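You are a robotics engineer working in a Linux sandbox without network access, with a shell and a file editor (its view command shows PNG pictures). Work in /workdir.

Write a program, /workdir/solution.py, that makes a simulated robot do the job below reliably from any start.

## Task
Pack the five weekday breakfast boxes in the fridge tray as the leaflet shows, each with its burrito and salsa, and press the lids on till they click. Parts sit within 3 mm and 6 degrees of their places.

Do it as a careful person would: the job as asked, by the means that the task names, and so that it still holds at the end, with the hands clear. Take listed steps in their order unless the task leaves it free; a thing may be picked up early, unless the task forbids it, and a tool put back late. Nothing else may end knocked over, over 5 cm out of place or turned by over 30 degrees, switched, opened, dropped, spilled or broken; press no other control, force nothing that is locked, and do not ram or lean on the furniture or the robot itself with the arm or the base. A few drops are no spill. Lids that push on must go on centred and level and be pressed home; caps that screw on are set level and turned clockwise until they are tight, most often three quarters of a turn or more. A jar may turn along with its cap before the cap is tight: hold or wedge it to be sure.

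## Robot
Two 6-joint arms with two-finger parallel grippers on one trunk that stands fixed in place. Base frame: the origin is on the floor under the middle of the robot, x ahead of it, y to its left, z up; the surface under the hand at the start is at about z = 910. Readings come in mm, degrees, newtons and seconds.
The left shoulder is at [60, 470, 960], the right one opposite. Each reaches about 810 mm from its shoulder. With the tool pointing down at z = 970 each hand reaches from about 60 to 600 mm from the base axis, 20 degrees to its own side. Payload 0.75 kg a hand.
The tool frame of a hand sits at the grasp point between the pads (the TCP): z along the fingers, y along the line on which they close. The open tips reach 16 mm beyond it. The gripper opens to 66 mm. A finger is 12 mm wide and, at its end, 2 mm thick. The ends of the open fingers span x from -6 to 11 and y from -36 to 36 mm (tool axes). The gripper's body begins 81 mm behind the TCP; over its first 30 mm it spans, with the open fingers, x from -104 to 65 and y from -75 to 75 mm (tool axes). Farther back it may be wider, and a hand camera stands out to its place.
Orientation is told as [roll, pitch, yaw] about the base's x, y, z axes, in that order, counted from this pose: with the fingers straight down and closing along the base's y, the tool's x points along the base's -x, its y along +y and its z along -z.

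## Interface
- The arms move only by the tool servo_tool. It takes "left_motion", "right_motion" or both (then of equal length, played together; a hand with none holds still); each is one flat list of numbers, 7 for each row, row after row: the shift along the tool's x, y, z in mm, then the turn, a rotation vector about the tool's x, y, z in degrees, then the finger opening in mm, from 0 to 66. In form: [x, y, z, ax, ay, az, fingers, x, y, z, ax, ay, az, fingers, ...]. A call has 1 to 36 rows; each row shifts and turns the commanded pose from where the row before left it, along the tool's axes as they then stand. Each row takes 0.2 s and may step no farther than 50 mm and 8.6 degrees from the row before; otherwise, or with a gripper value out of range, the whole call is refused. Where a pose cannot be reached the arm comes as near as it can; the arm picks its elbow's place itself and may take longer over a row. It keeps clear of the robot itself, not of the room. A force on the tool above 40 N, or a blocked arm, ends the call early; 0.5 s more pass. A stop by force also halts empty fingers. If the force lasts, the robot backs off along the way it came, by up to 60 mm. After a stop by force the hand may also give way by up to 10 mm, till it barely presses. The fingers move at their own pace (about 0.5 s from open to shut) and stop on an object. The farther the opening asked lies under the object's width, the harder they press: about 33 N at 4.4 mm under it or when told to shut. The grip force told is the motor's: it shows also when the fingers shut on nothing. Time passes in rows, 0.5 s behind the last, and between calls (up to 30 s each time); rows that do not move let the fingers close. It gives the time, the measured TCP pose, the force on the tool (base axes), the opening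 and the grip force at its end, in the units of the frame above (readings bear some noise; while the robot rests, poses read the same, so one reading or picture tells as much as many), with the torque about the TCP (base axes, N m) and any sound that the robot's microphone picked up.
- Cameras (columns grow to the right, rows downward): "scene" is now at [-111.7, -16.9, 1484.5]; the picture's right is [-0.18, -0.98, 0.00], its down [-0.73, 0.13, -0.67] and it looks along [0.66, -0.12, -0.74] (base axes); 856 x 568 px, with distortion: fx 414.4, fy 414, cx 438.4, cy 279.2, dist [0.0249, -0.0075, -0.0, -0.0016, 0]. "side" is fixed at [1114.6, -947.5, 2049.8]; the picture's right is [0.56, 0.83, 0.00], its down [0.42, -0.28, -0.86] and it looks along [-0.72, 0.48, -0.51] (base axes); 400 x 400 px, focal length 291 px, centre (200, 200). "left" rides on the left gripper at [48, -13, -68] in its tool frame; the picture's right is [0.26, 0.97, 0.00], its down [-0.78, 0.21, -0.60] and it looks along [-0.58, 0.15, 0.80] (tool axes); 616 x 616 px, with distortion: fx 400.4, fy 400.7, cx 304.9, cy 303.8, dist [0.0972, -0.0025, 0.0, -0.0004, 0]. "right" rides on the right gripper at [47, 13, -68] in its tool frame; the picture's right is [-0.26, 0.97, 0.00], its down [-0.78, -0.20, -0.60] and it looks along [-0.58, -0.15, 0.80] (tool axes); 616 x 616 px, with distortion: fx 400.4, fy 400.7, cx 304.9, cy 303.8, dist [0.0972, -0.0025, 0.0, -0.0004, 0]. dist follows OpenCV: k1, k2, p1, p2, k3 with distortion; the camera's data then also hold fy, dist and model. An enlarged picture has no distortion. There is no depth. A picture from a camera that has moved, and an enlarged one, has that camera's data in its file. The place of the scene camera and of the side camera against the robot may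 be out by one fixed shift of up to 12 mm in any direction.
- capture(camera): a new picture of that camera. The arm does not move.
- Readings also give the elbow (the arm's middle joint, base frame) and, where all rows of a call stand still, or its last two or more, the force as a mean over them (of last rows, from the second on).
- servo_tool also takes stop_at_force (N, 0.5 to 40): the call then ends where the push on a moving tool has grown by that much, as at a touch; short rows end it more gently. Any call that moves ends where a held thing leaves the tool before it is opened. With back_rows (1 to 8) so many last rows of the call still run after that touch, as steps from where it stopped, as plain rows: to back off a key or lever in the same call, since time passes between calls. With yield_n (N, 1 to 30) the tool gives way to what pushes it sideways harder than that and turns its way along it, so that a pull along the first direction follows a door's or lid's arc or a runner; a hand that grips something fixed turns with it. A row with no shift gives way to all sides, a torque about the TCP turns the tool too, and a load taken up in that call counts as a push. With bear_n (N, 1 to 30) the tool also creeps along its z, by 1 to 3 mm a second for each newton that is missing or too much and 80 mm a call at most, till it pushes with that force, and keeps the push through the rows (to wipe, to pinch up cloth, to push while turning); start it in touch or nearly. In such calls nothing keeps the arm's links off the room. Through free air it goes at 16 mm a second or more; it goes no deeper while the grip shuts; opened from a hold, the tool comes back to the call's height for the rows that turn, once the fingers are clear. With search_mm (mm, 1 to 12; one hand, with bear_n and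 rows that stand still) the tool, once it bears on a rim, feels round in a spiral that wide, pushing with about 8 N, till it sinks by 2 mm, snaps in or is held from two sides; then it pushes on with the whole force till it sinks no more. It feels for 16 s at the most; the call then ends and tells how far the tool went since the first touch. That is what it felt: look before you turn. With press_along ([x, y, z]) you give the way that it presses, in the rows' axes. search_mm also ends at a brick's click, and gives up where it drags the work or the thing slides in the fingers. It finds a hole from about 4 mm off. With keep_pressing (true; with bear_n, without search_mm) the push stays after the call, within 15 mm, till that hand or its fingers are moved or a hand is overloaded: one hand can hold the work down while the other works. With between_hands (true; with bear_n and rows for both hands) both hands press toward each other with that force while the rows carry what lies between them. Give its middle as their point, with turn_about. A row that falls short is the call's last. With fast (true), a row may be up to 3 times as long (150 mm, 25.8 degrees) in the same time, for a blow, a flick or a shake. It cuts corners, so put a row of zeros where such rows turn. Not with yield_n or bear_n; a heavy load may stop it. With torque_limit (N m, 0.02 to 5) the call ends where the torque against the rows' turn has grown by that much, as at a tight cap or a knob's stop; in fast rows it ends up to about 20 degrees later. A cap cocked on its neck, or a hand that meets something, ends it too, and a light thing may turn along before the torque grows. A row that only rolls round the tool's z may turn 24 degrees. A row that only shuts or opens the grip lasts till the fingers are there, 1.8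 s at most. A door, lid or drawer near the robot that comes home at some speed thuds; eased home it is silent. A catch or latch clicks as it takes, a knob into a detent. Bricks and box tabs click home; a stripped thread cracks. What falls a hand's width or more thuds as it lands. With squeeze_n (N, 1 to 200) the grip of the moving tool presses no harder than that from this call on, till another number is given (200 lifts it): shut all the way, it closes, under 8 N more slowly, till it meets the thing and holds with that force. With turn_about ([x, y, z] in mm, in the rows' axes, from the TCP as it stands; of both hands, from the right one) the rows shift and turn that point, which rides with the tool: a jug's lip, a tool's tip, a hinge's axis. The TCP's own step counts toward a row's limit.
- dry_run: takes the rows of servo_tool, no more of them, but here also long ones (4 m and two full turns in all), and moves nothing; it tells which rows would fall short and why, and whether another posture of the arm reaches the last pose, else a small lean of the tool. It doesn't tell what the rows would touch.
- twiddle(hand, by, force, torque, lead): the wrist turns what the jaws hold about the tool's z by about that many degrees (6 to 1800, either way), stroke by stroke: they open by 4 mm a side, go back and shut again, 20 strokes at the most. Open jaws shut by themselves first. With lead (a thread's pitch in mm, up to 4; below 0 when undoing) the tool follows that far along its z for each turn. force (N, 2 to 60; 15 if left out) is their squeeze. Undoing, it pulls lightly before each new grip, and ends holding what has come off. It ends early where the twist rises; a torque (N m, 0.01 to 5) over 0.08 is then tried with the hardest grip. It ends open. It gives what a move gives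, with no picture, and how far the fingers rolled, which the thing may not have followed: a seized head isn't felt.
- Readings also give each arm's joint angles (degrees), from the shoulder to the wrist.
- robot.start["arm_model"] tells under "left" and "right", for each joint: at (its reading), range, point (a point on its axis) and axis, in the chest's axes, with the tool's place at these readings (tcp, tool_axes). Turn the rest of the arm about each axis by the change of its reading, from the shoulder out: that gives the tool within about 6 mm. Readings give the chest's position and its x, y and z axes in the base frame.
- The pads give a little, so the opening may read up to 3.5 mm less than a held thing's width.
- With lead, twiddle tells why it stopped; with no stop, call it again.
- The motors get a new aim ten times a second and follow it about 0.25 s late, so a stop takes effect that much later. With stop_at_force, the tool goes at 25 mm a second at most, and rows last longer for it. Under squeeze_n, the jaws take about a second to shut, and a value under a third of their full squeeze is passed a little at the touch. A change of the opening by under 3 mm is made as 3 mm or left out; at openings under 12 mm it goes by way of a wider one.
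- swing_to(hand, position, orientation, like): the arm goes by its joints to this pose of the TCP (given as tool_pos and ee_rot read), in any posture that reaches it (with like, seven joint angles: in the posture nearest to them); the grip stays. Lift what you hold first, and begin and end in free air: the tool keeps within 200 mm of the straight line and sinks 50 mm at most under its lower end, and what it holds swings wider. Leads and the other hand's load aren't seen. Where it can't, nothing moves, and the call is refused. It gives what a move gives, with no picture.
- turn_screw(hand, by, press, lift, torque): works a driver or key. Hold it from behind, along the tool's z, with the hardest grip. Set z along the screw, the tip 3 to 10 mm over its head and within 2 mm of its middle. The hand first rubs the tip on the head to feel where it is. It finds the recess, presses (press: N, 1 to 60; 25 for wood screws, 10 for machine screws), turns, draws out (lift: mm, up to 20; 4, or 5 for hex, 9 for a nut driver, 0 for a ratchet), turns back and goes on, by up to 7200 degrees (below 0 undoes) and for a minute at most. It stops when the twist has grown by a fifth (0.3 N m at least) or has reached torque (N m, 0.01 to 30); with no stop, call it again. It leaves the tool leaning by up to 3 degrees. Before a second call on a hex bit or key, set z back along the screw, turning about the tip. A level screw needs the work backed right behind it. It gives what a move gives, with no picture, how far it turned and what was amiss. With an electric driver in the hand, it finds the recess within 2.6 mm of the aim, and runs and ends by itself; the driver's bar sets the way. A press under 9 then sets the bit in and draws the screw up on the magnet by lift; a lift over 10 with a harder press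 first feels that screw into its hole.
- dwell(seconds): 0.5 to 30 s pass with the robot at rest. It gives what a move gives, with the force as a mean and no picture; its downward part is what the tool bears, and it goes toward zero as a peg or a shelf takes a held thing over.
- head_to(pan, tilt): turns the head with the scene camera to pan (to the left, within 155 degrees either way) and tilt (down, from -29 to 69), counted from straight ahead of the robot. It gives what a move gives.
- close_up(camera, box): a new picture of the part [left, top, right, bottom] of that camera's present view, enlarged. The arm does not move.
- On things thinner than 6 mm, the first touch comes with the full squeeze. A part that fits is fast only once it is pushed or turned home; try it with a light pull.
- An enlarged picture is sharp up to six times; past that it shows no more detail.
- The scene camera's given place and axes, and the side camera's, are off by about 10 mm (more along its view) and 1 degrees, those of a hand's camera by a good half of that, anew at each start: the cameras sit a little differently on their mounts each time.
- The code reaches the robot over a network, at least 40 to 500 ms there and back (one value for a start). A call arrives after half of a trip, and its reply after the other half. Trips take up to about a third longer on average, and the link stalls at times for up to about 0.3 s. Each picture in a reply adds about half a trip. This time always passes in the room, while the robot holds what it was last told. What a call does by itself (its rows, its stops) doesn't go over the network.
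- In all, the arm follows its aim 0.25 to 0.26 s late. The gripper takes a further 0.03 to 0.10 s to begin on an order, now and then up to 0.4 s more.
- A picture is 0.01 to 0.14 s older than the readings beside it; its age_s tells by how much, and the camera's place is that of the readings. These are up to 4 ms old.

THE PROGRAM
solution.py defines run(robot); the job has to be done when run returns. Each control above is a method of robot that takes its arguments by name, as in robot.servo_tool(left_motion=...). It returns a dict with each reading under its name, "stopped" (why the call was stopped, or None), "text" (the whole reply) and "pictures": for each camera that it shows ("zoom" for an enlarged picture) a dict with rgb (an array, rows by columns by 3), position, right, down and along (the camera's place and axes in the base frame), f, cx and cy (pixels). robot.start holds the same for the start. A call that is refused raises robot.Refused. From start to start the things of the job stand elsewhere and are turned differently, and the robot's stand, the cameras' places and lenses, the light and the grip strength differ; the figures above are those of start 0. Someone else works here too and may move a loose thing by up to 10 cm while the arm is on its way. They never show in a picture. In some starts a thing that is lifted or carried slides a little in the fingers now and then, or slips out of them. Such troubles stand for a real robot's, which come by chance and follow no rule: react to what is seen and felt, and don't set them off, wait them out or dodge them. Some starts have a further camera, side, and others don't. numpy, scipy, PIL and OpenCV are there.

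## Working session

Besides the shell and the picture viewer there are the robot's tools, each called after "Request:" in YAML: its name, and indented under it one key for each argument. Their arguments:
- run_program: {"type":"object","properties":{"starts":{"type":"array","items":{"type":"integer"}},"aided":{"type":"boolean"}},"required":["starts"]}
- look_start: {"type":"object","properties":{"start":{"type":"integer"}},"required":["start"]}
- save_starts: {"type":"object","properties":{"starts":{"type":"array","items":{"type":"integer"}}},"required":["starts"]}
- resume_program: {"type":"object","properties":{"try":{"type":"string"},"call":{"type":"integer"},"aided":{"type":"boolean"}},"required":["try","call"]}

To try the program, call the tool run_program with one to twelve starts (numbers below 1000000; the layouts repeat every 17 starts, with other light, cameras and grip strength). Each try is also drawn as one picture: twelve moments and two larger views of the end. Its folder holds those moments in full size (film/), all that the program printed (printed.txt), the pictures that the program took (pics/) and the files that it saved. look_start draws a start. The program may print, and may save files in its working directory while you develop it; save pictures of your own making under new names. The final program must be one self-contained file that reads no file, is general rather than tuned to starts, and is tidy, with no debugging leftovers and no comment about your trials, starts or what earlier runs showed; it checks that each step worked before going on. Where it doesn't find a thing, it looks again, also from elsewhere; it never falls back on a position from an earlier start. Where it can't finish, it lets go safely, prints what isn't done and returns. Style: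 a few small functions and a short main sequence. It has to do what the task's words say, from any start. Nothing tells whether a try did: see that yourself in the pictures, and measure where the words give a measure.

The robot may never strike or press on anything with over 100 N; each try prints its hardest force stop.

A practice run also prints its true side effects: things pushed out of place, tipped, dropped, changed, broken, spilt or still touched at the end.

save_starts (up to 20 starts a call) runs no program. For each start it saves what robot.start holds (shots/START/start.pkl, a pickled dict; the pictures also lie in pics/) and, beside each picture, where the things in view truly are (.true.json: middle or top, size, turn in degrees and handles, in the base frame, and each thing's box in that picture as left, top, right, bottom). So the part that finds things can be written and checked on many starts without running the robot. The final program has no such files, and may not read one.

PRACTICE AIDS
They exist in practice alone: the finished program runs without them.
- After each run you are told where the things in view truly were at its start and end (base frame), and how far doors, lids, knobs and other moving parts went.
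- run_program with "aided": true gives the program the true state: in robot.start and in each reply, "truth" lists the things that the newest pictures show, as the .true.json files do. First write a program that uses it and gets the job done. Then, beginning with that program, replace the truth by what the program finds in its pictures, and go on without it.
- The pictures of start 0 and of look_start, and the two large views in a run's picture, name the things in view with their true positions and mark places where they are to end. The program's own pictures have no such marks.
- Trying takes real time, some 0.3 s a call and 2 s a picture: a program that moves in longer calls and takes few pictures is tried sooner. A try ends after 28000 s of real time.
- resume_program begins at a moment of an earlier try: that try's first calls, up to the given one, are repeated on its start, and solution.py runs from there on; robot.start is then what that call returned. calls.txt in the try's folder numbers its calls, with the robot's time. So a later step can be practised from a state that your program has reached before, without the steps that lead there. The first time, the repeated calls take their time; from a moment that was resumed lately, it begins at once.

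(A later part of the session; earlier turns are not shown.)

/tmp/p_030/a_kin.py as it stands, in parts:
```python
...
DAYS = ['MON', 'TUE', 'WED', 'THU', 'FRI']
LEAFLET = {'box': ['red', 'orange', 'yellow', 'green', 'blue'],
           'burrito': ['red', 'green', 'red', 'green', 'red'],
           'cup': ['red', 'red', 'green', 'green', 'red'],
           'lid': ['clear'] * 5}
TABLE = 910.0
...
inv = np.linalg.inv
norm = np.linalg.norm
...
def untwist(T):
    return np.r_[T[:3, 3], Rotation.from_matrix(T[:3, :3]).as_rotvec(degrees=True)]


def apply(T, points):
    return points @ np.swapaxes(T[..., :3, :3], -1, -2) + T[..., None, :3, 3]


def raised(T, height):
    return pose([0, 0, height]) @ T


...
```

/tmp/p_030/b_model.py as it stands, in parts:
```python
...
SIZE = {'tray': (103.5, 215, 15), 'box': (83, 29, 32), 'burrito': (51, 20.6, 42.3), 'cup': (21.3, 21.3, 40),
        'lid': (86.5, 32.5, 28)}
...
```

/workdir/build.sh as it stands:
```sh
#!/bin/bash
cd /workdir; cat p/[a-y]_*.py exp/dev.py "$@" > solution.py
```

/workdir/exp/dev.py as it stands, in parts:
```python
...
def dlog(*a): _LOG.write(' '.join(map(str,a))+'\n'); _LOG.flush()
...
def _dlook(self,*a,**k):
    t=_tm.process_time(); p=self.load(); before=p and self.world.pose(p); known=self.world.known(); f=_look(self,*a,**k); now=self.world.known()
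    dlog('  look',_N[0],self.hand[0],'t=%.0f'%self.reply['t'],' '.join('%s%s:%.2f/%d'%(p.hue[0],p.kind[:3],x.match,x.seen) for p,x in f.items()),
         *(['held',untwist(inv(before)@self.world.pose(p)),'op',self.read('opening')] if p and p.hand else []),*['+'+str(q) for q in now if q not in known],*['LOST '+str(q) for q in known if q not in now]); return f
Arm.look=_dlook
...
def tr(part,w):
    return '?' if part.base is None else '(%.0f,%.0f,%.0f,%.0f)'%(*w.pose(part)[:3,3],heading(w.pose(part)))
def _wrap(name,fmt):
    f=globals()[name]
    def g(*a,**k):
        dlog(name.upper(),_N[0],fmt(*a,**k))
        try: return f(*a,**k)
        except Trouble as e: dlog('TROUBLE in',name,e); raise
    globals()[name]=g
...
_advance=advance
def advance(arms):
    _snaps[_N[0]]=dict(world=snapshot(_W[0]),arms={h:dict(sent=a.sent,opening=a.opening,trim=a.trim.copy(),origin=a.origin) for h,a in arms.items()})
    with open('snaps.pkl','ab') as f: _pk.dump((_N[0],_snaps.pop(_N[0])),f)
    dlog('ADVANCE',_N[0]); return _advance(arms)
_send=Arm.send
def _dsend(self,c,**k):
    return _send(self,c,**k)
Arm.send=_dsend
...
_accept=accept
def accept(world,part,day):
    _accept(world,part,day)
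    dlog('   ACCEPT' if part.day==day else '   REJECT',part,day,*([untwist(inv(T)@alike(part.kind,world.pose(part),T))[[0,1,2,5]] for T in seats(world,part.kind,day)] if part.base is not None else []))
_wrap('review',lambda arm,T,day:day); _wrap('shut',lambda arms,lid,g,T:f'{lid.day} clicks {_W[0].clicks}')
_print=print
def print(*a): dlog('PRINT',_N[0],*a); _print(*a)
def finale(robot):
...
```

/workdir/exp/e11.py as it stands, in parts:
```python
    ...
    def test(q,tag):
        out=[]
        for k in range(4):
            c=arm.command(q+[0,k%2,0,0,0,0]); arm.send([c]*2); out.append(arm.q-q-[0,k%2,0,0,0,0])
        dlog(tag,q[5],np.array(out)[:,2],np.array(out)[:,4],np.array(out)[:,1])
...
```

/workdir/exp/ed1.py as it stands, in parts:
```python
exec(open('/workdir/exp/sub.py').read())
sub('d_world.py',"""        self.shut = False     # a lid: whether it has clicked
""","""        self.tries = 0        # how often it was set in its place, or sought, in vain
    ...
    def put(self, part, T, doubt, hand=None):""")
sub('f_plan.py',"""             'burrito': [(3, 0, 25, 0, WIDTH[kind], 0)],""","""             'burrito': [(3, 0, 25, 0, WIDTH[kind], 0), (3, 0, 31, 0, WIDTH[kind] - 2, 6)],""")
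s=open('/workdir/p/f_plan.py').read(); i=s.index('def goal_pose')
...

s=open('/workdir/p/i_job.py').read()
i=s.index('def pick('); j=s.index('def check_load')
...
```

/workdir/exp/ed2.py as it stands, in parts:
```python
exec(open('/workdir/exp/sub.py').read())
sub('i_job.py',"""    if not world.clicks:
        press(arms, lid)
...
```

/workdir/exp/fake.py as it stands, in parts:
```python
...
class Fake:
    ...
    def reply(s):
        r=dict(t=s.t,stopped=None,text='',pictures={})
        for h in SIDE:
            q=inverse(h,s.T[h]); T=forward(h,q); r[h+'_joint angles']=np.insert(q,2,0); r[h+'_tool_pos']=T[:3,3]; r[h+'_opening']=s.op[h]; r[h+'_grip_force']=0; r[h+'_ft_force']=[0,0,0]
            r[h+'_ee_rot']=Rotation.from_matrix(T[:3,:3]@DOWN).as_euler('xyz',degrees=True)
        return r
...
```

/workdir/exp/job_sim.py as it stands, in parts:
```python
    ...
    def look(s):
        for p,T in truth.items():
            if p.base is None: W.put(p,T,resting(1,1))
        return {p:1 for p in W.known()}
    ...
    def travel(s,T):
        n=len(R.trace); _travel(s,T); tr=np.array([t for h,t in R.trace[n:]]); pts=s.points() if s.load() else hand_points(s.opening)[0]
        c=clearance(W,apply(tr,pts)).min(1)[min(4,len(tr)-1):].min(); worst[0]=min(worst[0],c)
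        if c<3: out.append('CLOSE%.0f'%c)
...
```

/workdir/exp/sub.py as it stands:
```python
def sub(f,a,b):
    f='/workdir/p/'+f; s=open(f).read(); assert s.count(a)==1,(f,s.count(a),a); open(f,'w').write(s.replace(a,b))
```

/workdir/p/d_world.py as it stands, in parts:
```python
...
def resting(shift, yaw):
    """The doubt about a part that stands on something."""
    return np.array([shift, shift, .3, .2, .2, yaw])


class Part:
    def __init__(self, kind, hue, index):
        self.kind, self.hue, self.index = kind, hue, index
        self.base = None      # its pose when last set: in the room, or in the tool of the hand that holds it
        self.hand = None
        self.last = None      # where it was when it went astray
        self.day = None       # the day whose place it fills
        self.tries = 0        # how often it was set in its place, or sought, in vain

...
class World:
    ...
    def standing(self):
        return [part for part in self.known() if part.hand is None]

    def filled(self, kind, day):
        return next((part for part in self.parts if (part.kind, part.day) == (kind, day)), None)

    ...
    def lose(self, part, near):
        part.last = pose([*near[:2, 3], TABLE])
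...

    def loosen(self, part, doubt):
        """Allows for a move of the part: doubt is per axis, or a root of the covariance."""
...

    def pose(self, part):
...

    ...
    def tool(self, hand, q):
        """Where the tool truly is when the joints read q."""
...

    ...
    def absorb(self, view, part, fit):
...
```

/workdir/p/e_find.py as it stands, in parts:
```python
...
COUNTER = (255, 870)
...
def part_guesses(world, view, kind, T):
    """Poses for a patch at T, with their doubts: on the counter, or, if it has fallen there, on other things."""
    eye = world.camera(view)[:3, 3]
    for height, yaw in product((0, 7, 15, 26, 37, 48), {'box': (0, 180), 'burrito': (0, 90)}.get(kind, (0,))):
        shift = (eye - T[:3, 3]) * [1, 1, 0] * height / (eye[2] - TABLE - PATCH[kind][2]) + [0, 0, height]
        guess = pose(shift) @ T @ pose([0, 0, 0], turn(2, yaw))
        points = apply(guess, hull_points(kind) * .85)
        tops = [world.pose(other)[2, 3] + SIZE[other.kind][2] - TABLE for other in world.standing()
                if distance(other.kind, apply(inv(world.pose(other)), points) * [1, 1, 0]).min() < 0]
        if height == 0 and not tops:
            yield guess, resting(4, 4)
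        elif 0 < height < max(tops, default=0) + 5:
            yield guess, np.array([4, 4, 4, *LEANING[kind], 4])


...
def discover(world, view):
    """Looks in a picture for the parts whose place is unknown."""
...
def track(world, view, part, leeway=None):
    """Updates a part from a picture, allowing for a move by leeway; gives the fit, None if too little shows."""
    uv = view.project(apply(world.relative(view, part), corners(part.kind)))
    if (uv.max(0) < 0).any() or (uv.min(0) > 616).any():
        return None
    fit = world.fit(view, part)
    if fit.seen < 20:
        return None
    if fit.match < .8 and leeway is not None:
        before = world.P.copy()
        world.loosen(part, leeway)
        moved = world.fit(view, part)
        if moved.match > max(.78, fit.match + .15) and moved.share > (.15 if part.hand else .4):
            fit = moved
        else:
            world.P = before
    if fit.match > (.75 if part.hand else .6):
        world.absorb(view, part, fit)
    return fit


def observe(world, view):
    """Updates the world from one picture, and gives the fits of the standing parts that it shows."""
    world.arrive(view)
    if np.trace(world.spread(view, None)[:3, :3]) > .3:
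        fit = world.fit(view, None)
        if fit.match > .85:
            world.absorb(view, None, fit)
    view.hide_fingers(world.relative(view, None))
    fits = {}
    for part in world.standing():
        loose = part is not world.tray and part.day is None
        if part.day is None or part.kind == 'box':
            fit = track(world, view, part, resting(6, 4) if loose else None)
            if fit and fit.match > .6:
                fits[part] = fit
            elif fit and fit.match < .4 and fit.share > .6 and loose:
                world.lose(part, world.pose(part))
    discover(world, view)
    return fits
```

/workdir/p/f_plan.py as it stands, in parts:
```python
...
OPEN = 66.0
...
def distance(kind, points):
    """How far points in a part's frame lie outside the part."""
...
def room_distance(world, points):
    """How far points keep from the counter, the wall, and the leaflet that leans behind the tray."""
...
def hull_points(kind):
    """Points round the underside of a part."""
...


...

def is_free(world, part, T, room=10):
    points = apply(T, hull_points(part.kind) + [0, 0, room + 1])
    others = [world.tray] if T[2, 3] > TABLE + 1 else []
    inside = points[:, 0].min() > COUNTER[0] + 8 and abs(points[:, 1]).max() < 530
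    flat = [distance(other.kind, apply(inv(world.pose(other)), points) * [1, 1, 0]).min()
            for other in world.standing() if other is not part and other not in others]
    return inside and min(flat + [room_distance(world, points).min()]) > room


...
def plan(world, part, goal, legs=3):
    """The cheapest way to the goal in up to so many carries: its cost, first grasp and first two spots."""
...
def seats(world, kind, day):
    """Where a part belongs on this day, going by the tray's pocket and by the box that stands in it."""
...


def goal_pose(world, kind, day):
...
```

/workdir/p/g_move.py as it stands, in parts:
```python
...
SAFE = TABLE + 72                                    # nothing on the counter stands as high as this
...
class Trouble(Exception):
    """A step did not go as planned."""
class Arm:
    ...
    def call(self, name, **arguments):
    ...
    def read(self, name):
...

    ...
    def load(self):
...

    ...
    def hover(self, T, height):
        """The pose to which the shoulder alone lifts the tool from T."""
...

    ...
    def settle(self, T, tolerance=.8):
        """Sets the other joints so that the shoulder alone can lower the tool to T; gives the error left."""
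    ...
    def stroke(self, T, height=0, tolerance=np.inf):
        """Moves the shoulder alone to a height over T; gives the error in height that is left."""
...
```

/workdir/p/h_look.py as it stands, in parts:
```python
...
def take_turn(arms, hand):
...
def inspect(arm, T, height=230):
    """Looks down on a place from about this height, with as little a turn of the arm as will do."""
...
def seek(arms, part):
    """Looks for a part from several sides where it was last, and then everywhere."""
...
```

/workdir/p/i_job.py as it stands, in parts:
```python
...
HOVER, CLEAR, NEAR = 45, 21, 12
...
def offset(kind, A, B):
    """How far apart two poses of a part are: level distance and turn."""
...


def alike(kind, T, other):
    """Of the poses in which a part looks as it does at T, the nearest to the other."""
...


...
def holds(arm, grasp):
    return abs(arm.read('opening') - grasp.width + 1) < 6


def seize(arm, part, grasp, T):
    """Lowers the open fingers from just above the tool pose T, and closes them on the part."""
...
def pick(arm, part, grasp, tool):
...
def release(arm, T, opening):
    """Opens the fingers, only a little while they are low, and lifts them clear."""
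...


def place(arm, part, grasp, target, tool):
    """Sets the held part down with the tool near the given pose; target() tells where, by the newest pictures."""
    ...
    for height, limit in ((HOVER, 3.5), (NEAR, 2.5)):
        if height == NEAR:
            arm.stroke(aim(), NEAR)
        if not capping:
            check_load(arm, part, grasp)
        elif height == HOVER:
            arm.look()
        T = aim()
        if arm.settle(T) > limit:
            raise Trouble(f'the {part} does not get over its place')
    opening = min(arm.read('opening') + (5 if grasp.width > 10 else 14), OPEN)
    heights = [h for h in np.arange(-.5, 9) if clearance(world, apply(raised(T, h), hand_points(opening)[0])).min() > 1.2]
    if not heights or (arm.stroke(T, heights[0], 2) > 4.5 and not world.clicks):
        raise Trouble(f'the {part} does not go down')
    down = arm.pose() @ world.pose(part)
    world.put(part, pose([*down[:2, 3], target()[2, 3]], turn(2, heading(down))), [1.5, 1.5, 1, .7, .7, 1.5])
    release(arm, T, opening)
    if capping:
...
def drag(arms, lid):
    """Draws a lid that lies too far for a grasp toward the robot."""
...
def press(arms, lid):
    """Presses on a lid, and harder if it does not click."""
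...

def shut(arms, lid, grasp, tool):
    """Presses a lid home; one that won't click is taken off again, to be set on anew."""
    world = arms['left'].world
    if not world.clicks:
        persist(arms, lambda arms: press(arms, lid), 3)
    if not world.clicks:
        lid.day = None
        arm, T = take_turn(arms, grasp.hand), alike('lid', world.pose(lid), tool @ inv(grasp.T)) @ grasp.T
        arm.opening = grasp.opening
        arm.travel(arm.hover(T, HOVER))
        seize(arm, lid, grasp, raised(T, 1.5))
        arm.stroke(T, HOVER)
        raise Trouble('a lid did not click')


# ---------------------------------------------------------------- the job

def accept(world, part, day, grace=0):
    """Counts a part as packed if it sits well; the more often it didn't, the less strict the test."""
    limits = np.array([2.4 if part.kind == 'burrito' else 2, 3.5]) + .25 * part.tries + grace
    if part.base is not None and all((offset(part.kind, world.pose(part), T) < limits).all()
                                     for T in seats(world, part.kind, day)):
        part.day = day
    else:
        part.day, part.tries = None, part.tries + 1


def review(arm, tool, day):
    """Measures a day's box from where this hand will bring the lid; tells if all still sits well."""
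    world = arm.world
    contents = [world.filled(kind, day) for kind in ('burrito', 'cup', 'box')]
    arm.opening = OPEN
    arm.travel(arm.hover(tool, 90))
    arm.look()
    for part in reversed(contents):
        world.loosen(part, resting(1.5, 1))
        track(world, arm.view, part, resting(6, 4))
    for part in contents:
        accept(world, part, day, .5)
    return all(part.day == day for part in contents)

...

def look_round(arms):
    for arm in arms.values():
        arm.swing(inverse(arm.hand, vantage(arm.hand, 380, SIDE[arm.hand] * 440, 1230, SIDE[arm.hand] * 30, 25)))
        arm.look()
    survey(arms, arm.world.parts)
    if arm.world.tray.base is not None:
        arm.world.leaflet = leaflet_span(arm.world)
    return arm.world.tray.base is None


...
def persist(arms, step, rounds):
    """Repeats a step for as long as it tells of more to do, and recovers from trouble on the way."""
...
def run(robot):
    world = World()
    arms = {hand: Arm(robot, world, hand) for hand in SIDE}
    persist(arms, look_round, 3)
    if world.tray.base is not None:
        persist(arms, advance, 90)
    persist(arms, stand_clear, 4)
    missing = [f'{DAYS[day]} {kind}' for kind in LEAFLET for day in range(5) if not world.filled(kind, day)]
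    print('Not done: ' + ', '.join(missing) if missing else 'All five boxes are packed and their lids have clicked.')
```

```bash
cd /workdir && python3 - <<'E'
exec(open('/workdir/exp/sub.py').read())
# shared helper
sub('f_plan.py','''def is_free(world, part, T, room=10):
    points = apply(T, hull_points(part.kind) + [0, 0, room + 1])
    others = [world.tray] if T[2, 3] > TABLE + 1 else []
    inside = points[:, 0].min() > COUNTER[0] + 8 and abs(points[:, 1]).max() < 530
    flat = [distance(other.kind, apply(inv(world.pose(other)), points) * [1, 1, 0]).min()
            for other in world.standing() if other is not part and other not in others]
    return inside and min(flat + [room_distance(world, points).min()]) > room
''','''def beneath(world, kind, T, room):
    """The standing things that, seen from above, come nearer than room to a part at T."""
    points = apply(T, hull_points(kind))
    return [other for other in world.standing()
            if distance(other.kind, apply(inv(world.pose(other)), points) * [1, 1, 0]).min() < room]


def is_free(world, part, T):
    points = apply(T, hull_points(part.kind) + [0, 0, 11])
    allowed = {part, world.tray} if T[2, 3] > TABLE + 1 else {part}
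    inside = points[:, 0].min() > COUNTER[0] + 8 and abs(points[:, 1]).max() < 530
    return inside and room_distance(world, points).min() > 10 and allowed.issuperset(beneath(world, part.kind, T, 10))
''')
sub('e_find.py','''        points = apply(guess, hull_points(kind) * .85)
        tops = [world.pose(other)[2, 3] + SIZE[other.kind][2] - TABLE for other in world.standing()
                if distance(other.kind, apply(inv(world.pose(other)), points) * [1, 1, 0]).min() < 0]
        if height == 0 and not tops:
            yield guess, resting(4, 4)
        elif 0 < height < max(tops, default=0) + 5:
''','''        tops = [world.pose(other)[2, 3] + SIZE[other.kind][2] - TABLE for other in beneath(world, kind, guess, -2.5)]
        if height == 0:
            yield guess, resting(4, 4)
        elif height < max(tops, default=0) + 5:
''')
sub('e_find.py','''        world.absorb(view, part, fit)
    return fit


def observe''','''        world.absorb(view, part, fit)
    elif fit.match < .4 and fit.share > .6 and leeway is not None and not part.hand:
        world.lose(part, world.pose(part))
    return fit


def observe''')
sub('e_find.py','''    fits = {}
    for part in world.standing():
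        loose = part is not world.tray and part.day is None
        if part.day is None or part.kind == 'box':
            fit = track(world, view, part, resting(6, 4) if loose else None)
            if fit and fit.match > .6:
                fits[part] = fit
            elif fit and fit.match < .4 and fit.share > .6 and loose:
                world.lose(part, world.pose(part))
    discover(world, view)
    return fits
''','''    fits = {part: track(world, view, part, resting(6, 4) if part.day is None and part is not world.tray else None)
            for part in world.standing() if part.day is None or part.kind == 'box'}
    discover(world, view)
    return {part: fit for part, fit in fits.items() if fit and fit.match > .6}
''')
sub('i_job.py','''    return abs(arm.read('opening') - grasp.width + 1) < 6
''','''    return max(grasp.width - 7, 1) < arm.read('opening') < grasp.width + 5
''')
sub('i_job.py','''        if arm.settle(T) > limit:
''','''        if arm.settle(T) > limit or not holds(arm, grasp):
''')
s=open('p/i_job.py').read(); i=s.index('def shut('); j=s.index('def look_round')
s=s[:i]+'''def shut(arms, lid, grasp, tool):
    """Presses a lid home; one that won't click is taken off again, to be set on anew."""
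    world = arms['left'].world
    if not world.clicks:
        persist(arms, lambda arms: press(arms, lid), 3)
    lid.clicked = world.clicks > 0
    if not lid.clicked:
        arm, T = take_turn(arms, grasp.hand), alike('lid', world.pose(lid), tool @ inv(grasp.T)) @ grasp.T
        arm.opening = grasp.opening
        arm.travel(arm.hover(T, HOVER))
        seize(arm, lid, grasp, raised(T, 6))
        arm.stroke(T, HOVER)
        raise Trouble('a lid did not click')


# ---------------------------------------------------------------- the job

def accept(world, part, day, grace=0):
    """Counts a part as packed if it sits well; the more often it didn't, the less strict the test."""
    limits = np.array([2.4 if part.kind == 'burrito' else 2, 3.5]) + .25 * part.tries + grace
    good = part.base is not None and all((offset(part.kind, world.pose(part), T) < limits).all()
                                         for T in seats(world, part.kind, day))
    part.day, part.tries = (day, part.tries) if good else (None, part.tries + 1)
    return good


def review(arm, tool, day):
    """Measures a day's box from where this hand will bring the lid; tells if all still sits well."""
    world = arm.world
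    packed = [world.filled(kind, day) for kind in ('box', 'burrito', 'cup')]
    arm.opening = OPEN
    arm.travel(arm.hover(tool, 90))
    arm.look()
    for part in packed:
        world.loosen(part, resting(1.5, 1))
        track(world, arm.view, part, resting(6, 4))
    return all(accept(world, part, day, .5) for part in packed if part.base is not None) \\
        and all(part.day == day for part in packed)


def carry(arms, part, day):
    """Takes a part one leg of the way to its place; False if no way leads there."""
    world = arms['left'].world
    goal = goal_pose(world, part.kind, day)
    close = offset(part.kind, world.pose(part), goal)[0] < 10
    strays = [other for other in beneath(world, part.kind, goal, 0) if other.day is None and other is not world.tray]
    cost, grasp, start, spot = plan(world, part, goal)
    if cost == np.inf or (set(strays) - {part} and not close):
        return close and accept(world, part, day, 1)
    arm, index, last = take_turn(arms, grasp.hand), start.options.index(grasp), spot.T is goal
    if last and part.kind == 'lid' and not review(arm, spot.tool(index), day):
        return True
    world.failed.append(grasp)        # stays if the carry fails, so that the next try differs
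    pick(arm, part, grasp, start.tool(index))
    world.clicks = 0
    place(arm, part, grasp, lambda: goal_pose(world, part.kind, day) if last else spot.T, spot.tool(index))
    if last and part.kind == 'lid':
        part.day = day
        shut(arms, part, grasp, spot.tool(index))
    elif last:
        accept(world, part, day)
    world.failed.clear()
    return True


def fill(arms, kind, days):
    """Does the next thing toward filling these days with parts of one kind; False if nothing can be done."""
    world = arms['left'].world
    loose = [part for part in world.standing() if part.kind == kind and part.day is None and part.tries < 8]
    for day in days:
        goal = goal_pose(world, kind, day)
        for part in sorted(loose, key=lambda part: norm((world.pose(part) - goal)[:3, 3])):
            if part.hue == LEAFLET[kind][day] and carry(arms, part, day):
                return True
    far = [part for part in loose if kind == 'lid' and world.pose(part)[0, 3] > 560]
    if far:
        drag(arms, min(far, key=lambda part: world.pose(part)[0, 3]))
    return bool(far)


def advance(arms):
    """Does the next thing in the leaflet's order; False if nothing is left that can be done."""
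    world, ready = arms['left'].world, range(4, -1, -1)
    for part in world.parts:
        if part.base is None and part.tries < 6:
            part.tries += 3 * (not seek(arms, part))
            return True
    for kind in LEAFLET:
        days = [day for day in ready if not world.filled(kind, day)]
        if days and fill(arms, kind, days):
            return True
        ready = [day for day in ready if day not in days]
    return False


def recover(arms):
    """Frees the hands after trouble: what one holds goes back to where it was taken up."""
    for arm in arms.values():
        part = arm.load()
        if part:
            arm.call('dwell', seconds=2)          # fingers that have lost it come to shut
        if part and arm.read('opening') > 1:
            arm.travel(arm.hover(arm.origin, HOVER))
            arm.settle(arm.origin, 2)
            arm.stroke(arm.origin, 1, 3)
        here = arm.pose()
        if part:
            arm.world.lose(part, here @ arm.world.pose(part))
        if part or here[2, 3] < SAFE + HOVER:
            release(arm, here, min(arm.read('opening') + 6, OPEN))
            inspect(arm, pose([*here[:2, 3], TABLE]), 290)


'''+s[j:]
s=s.replace('''    missing = [f'{DAYS[day]} {kind}' for kind in LEAFLET for day in range(5) if not world.filled(kind, day)]
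''','''    missing = [f'{DAYS[day]} {kind}' for kind in LEAFLET for day in range(5) if not world.filled(kind, day)]
    missing += [f'{DAYS[lid.day]} click' for lid in world.parts if lid.kind == 'lid' and lid.day is not None
                and not lid.clicked]
''')
open('p/i_job.py','w').write(s)
sub('d_world.py',"        self.tries = 0 ","        self.clicked = False\n        self.tries = 0 ")
s=open('exp/dev.py').read()
s=s.replace("""def accept(world,part,day):
    _accept(world,part,day)
""","""def accept(world,part,day,*a):
    r=_accept(world,part,day,*a)
""").replace("""if part.base is not None else []))
_wrap('review'""","""if part.base is not None else [])); return r
_wrap('seek',lambda arms,p:f'{p} {None if p.last is None else p.last[:2,3]}')
_check=check_load
def check_load(arm,part,grasp):
    b=arm.world.pose(part); _F.clear()
    try: _check(arm,part,grasp)
    finally: dlog('   load',_N[0],_F.get(part),'held',untwist(inv(b)@arm.world.pose(part)),'op',arm.read('opening'))
_F={}; _track=track
def track(world,view,part,leeway=None):
    f=_track(world,view,part,leeway); _F[part]=f and '%.2f/%d'%(f.match,f.seen); return f
_wrap('review'""")
s=s.replace("""*(['held',untwist(inv(before)@self.world.pose(p)),'op',self.read('opening')] if p and p.hand else []),*['+'+str(q) for q in now""","""*['+'+str(q)+tr(q,self.world) for q in now""")
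s=s.replace("""    dlog('ADVANCE',_N[0]); return _advance(arms)""","""    dlog('ADVANCE',_N[0])
    if _NP[0]>MAXTROUBLE or max(a.reply['t'] for a in arms.values())>MAXT: _print('DEV CAP'); return False
    return _advance(arms)
_NP=[0]; MAXTROUBLE=6; MAXT=2600""")
s=s.replace("def print(*a): dlog('PRINT',_N[0],*a); _print(*a)","def print(*a): dlog('PRINT',_N[0],*a); _NP[0]+=1; _print(' '.join(map(str,a))[:70])")
open('exp/dev.py','w').write(s)
E
./build.sh && python3 exp/smoke.py 30 | tail -8; cat exp/job_sim.py | head -50
```

```text
smoke ok
# whole job on a kinematic stand-in: checks planning and paths
src=open('/workdir/exp/plan_sim.py').read().split("if __name__")[0]; exec(src); exec(open('/workdir/exp/fake.py').read())
GIVE=GIVE*0; FRICTION=FRICTION*0
Arm.command=lambda s,q,sense=0,push=0:q
def sim(st,seed=0):
    rng=np.random.default_rng(seed+st); W=layout(st); R=Fake(st); out=[]; worst=[99,99]
    boxes=[p for p in W.known() if p.kind=='box']; src=layout((st+5+seed)%17 if (st+5+seed)%17!=11 else 0); ty=W.tray.base[1,3]
    for lid,b in zip([p for p in W.parts if p.kind=='lid'],[p for p in src.known() if p.kind=='box']):
        for k in range(100):
            T=pose([b.base[0,3],min(ty-240,-340)-rng.uniform(0,200),910],turn(2,-heading(b.base)))
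            if all(distance(o.kind,apply(inv(W.pose(o)),apply(T,hull_points('lid')))).min()>8 for o in W.known()): break
        W.put(lid,T,resting(1,1))
    W.leaflet=leaflet_span(W); arms={h:Arm(R,W,h) for h in SIDE}; truth={}
    def look(s):
        for p,T in truth.items():
            if p.base is None: W.put(p,T,resting(1,1))
        return {p:1 for p in W.known()}
    Arm.look=look; g=globals(); g['vagueness']=lambda a,p:0; g['holds']=lambda a,gr:True
    def fingers(s,o,**k):
        s.opening=o if o else s.want; s.send([None]*2)
    Arm.fingers=fingers
    def mypick(arm,part,grasp,T): arm.want=grasp.width; out.append(f'{part.kind[:3]}:{desc(grasp,0)}'); _pick(arm,part,grasp,T)
    def mydrag(arms,lid):
        T=W.pose(lid); w=np.array([450,-450,910])-T[:3,3]; truth[lid]=pose(w*min(1,120/norm(w)))@T; out.append('DRAG(%.0f,%.0f,%.0f)'%(*T[:2,3],heading(T))); _drag(arms,lid)
    def travel(s,T):
        n=len(R.trace); _travel(s,T); tr=np.array([t for h,t in R.trace[n:]]); pts=s.points() if s.load() else hand_points(s.opening)[0]
        c=clearance(W,apply(tr,pts)).min(1)[min(4,len(tr)-1):].min(); worst[0]=min(worst[0],c)
        if c<3: out.append('CLOSE%.0f'%c)
    def bear(s,f): s.world.clicks+=1
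    g['pick']=mypick; g['drag']=mydrag; Arm.travel=travel; Arm.bear=bear; g['print']=lambda *a:out.append('['+' '.join(map(str,a))+']')
    for arm in arms.values(): arm.swing(inverse(arm.hand,vantage(arm.hand,380,SIDE[arm.hand]*440,1230,SIDE[arm.hand]*30,25)))
    persist(arms,advance,90); persist(arms,stand_clear,3); out+=['NOT DONE '+str(p) for p in W.parts[1:] if p.day is None]
    del g['print']; return out,R.t,worst
_pick,_drag,_travel=pick,drag,Arm.travel
for st in map(int,sys.argv[2:]):
    t=time.time(); out,T,worst=sim(st,int(sys.argv[1])); print(st,' '.join(out),'T=%.0f'%T,'clear %.0f'%worst[0],'cpu %.0f'%(time.time()-t),flush=True)
```

```bash
cd /workdir && ls p exp && wc -l p/*.py
```

```text
exp:
_r.py
arm.py
arm2.py
arm3.py
ba.pkl
ba.py
ba2.pkl
ba2.py
base.py
brief.py
cams.pkl
dev.py
e1.py
e10.py
e11.py
e2.py
e3.py
e4.py
e5.py
e6.py
e7.py
e8.py
e9.py
ed1.py
ed2.py
fake.py
fing.pkl
fing.py
held.py
job_sim.py
lids.py
mkresume.py
mount.pkl
moves.py
plan_sim.py
r1.py
r2.py
r3.py
runfake.py
smoke.py
sp.json
sq.py
stat.py
stiff.py
sub.py
t2.py
t3.py
t4.py
t5.py
t6.py
t7.py
t8.py
t9.py
t_far.py
t_far2.py
t_z.py
tray.py
w0.pkl
w1.pkl
w12.pkl
w16.pkl
w4.pkl
w9.pkl

p:
a_kin.py
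b_model.py
c_view.py
d_world.py
e_find.py
f_plan.py
g_move.py
h_look.py
i_job.py
  127 p/a_kin.py
   85 p/b_model.py
  144 p/c_view.py
  165 p/d_world.py
  197 p/e_find.py
  237 p/f_plan.py
  239 p/g_move.py
   74 p/h_look.py
  342 p/i_job.py
 1610 total
```

```bash
cd /workdir && cat p/a_kin.py p/b_model.py
```

```text
"""Packs five breakfast boxes into the fridge tray: boxes, burritos, salsas, then the lids.

The hand cameras find every part and, in the same filter, calibrate the arms. A planner picks
grasps and hand-over places within reach, and every move is checked in a picture afterwards.
Lengths are in mm and angles in degrees. A part's frame lies in the middle of its underside,
with x along its length (in a box: toward the burrito's compartment) and z up.
"""
from contextlib import suppress
from functools import cache
from itertools import product

import cv2
import numpy as np
from scipy.spatial.transform import Rotation

# The leaflet, Monday to Friday.
DAYS = ['MON', 'TUE', 'WED', 'THU', 'FRI']
LEAFLET = {'box': ['red', 'orange', 'yellow', 'green', 'blue'],
           'burrito': ['red', 'green', 'red', 'green', 'red'],
           'cup': ['red', 'red', 'green', 'green', 'red'],
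           'lid': ['clear'] * 5}

TABLE = 910.0
SIDE = {'left': 1, 'right': -1}
inv = np.linalg.inv
norm = np.linalg.norm


# ---------------------------------------------------------------- poses and kinematics

def turn(axis, angle):
    """Rotation matrices about axis 0, 1 or 2, for one angle or an array of them."""
    c, s = np.cos(np.radians(angle)), np.sin(np.radians(angle))
    R = np.zeros(np.shape(angle) + (3, 3))
    i, j = (axis + 1) % 3, (axis + 2) % 3
    R[..., axis, axis], R[..., i, i], R[..., j, j], R[..., j, i], R[..., i, j] = 1, c, c, s, -s
    return R


def pose(position, R=np.eye(3)):
    T = np.zeros(np.broadcast_shapes(np.shape(position)[:-1], R.shape[:-2]) + (4, 4))
    T[..., :3, :3], T[..., :3, 3], T[..., 3, 3] = R, position, 1
    return T


def twist(v):
    return pose(v[:3], cv2.Rodrigues(np.radians(v[3:]))[0])


def untwist(T):
    return np.r_[T[:3, 3], Rotation.from_matrix(T[:3, :3]).as_rotvec(degrees=True)]


def apply(T, points):
    return points @ np.swapaxes(T[..., :3, :3], -1, -2) + T[..., None, :3, 3]


def raised(T, height):
    return pose([0, 0, height]) @ T


def heading(T):
    return np.degrees(np.arctan2(T[1, 0], T[0, 0]))


def wrap(angle, period=360):
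    return (angle + period / 2) % period - period / 2


DOWN = np.diag([-1.0, 1.0, -1.0])
FLANGE = turn(1, -90) @ DOWN
UPPER_ARM, FOREARM, HAND = np.array([60.0, 0, 300]), 300.0, 199.7


def shoulder(hand):
    return np.array([60.0, 470 * SIDE[hand], 960])


def chain(hand, q):
    """The tool's pose at joint angles q, with the joints' axes and points on them."""
    s = SIDE[hand]
    links = [(2, -s, 0, np.zeros(3)), (1, 1, 0, UPPER_ARM), (1, 1, -90, [FOREARM, 0, 0]),
             (0, -s, 0, np.zeros(3)), (1, 1, 0, np.zeros(3)), (0, -s, 0, [HAND, 0, 0])]
    R, p, axes, points = np.eye(3), shoulder(hand), [], []
    for angle, (axis, sense, zero, link) in zip(q, links):
        axes.append(sense * R[:, axis])
        points.append(p)
        R = R @ turn(axis, sense * angle + zero)
        p = p + R @ link
    return pose(p, R @ FLANGE), np.array(axes), np.array(points)


def forward(hand, q):
    return chain(hand, q)[0]


def wrist(hand, T):
    return T[..., :3, 3] - HAND * T[..., :3, 2] - shoulder(hand)


def inverse(hand, T):
    """Joint angles (elbow up) for one pose or many; out of reach, the arm is stretched."""
    s, w, upper = SIDE[hand], wrist(hand, T), norm(UPPER_ARM)
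    d = np.minimum(norm(w, axis=-1), upper + FOREARM - 0.01)
    azimuth = np.degrees(np.arctan2(w[..., 1], w[..., 0]))
    rise = np.degrees(np.arctan2(w[..., 2], np.hypot(w[..., 0], w[..., 1])))
    a = np.degrees(np.arccos((upper ** 2 + d ** 2 - FOREARM ** 2) / (2 * upper * d)))
    b = np.degrees(np.arccos((FOREARM ** 2 + d ** 2 - upper ** 2) / (2 * FOREARM * d)))
    lift = np.degrees(np.arctan2(UPPER_ARM[2], UPPER_ARM[0])) - rise - a
    M = np.swapaxes(turn(2, azimuth) @ turn(1, b - rise), -1, -2) @ T[..., :3, :3] @ FLANGE.T
    angles = np.degrees([-s * np.arctan2(M[..., 1, 0], -M[..., 2, 0]), np.arccos(M[..., 0, 0].clip(-1, 1)),
                         -s * np.arctan2(M[..., 0, 1], M[..., 0, 2])])
    return np.stack([-s * azimuth, lift, b - rise + 90 - lift, *angles], -1)


def attitude(yaw, tilt, roll=0):
    """A tool pointing down, its camera toward yaw, and its tip tilted that way too."""
    return turn(2, yaw) @ turn(0, roll) @ turn(1, -np.asarray(tilt)) @ np.diag([1.0, -1, -1])


def joints(reply, hand):
    """The joint readings, averaged with those that the tool's reading implies."""
    q = np.delete(reply[hand + '_joint angles'], 2)
    R = Rotation.from_euler('xyz', reply[hand + '_ee_rot'], degrees=True).as_matrix() @ DOWN
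    return q + wrap(inverse(hand, pose(reply[hand + '_tool_pos'], R)) - q).clip(-0.1, 0.1) / 2


# ---------------------------------------------------------------- the parts and their edges

# Weights of red, green and blue that make a part stand out from its surroundings.
HUES = {'red': (1, -.5, -.5), 'orange': (1, -.1, -.9), 'yellow': (.55, .45, -1), 'green': (-.7, 1.4, -.7),
        'blue': (-.8, -.2, 1), 'clear': (-4, 0, 4), 'bright': (1, 1, 1), 'dark': (-.3, -.3, -.3)}
# Half length, half width and height.
SIZE = {'tray': (103.5, 215, 15), 'box': (83, 29, 32), 'burrito': (51, 20.6, 42.3), 'cup': (21.3, 21.3, 40),
        'lid': (86.5, 32.5, 28)}
# Outlines: a core's half length and width, and how far the wall stands out from it at each height.
OUTLINE = {'box': ((77, 23), [(3.1, 0), (5.95, 31)]),
           'cup': ((0, 0), [(21.2, 35), (21.3, 39.8)]),
           'lid': ((77, 23), [(8.5, 0), (9.55, 9), (5.45, 26.9)])}
PITCH, LABELS, DIVIDER, BAND = 86.0, (-99.5, -78.4), -31.0, 16.7


def line(start, end, inward, hue, count):
    """Edge samples: rows of point, direction, the side where the hue is stronger, and the hue."""
    start, end = np.array(start, float), np.array(end, float)
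    points = start + (np.arange(count)[:, None] + .5) / count * (end - start)
    return np.hstack([points, np.tile([*(end - start), *inward, *HUES[hue]], (count, 1))])


def finger_edges(opening):
    edges = []
    for s in (1, -1):
        a, b, c, d, e = [(x, s * (opening / 2 + y), z) for x, y, z in [
            (7.4, -.17, 16.2), (-2.3, -.17, 16.2), (7.4, 2.3, 16.2), (13.8, 15.5, -15), (-22.5, 5.5, -40)]]
        edges += [line(a, b, (0, s, 0), 'dark', 6), line(c, d, (-1, 0, 0), 'dark', 16),
                  line(b, e, (0, s, 0), 'dark', 20)]
    return np.vstack(edges)


def tray_edges(eye):
    edges = [line((101.9, -212, 15), (101.9, 212, 15), (-1, 0, 0), 'dark', 40)]
    edges += [line((-100, s * 214.8, 15), (100, s * 214.8, 15), (0, -s, 0), 'dark', 20)
              for s in (1, -1) if s * eye[1] < 214]
    for day, hue in enumerate(LEAFLET['box']):
        y = (2 - day) * PITCH
        edges.append(line((93.6, y - 28, 15), (93.6, y + 28, 15), (1, 0, 0), 'bright', 8))
        for s, x in zip((1, -1), LABELS):
            edges += [line((x, y - 27, 15.5), (x, y + 27, 15.5), (s, 0, 0), hue, 12),
                      line((-97, y + s * 29.07, 15.5), (-81, y + s * 29.07, 15.5), (0, -s, 0), hue, 6),
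                      line((-71, y + s * 31, 15), (89, y + s * 31, 15), (0, s, 0), 'bright', 16)]
    return np.vstack(edges)


def outline_edges(kind, hue, eye):
    """The silhouette of a box, cup or lid, as seen from the point eye of its own frame."""
    (length, width), profile = OUTLINE[kind]
    if length:
        sides = [(x, s * width, 0, s) for s in (1, -1) for x in np.linspace(-length, length, 32)]
        ends = [(s * length, y, s, 0) for s in (1, -1) for y in np.linspace(-width, width, 16)]
        core, out = np.hsplit(np.array(sides + ends), 2)
    else:
        out = turn(2, np.arange(0, 360, 7.5))[:, :2, 0]
        core = 0 * out
    offset, height = np.array(profile).T
    spread = (((core - eye[:2]) * out).sum(1)[:, None] + offset) / np.maximum(eye[2] - height, 1)
    ring, zero = spread.argmax(1), 0 * out[:, 0]
    return np.c_[core + offset[ring, None] * out, height[ring], out[:, 1], -out[:, 0], zero, -out, zero,
                 np.tile(HUES[hue], (len(out), 1))]


def burrito_edges(hue, eye):
    """The outline of the tape round a burrito, whose section is a well-rounded square."""
    a = np.radians(np.arange(-178, 180, 4))
    radius = (abs(np.sin(a)) ** 2.73 + abs(np.cos(a)) ** 2.73) ** (-1 / 2.73)
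    y, z = 20.6 * radius * np.sin(a), 21.2 + 21.1 * radius * np.cos(a)
    spread = (y - eye[1]) / np.maximum(eye[2] - z, 1)
    first, last = spread.argmin(), spread.argmax()
    sides = [line((-15, y[i], z[i]), (15, y[i], z[i]), (0, -y[i], 21 - z[i]), hue, 14) for i in (first, last)]
    return np.vstack(sides + [[s * BAND, y[i], z[i], 0, y[i + 1] - y[i - 1], z[i + 1] - z[i - 1], -s, 0, 0, *HUES[hue]]
                              for s in (1, -1) for i in range(first + 4, last - 3, 2)])


def part_edges(kind, hue, eye):
    if kind == 'tray':
        return tray_edges(eye)
    if kind == 'burrito':
        return burrito_edges(hue, eye)
    divider = [line((DIVIDER + s * 1.55, -22, 27.7), (DIVIDER + s * 1.55, 22, 27.7), (-s, 0, 0), 'bright', 10)
               for s in (1, -1) if kind == 'box' and s * (eye[0] - DIVIDER) < 10]
    return np.vstack([outline_edges(kind, hue, eye)] + divider)
```

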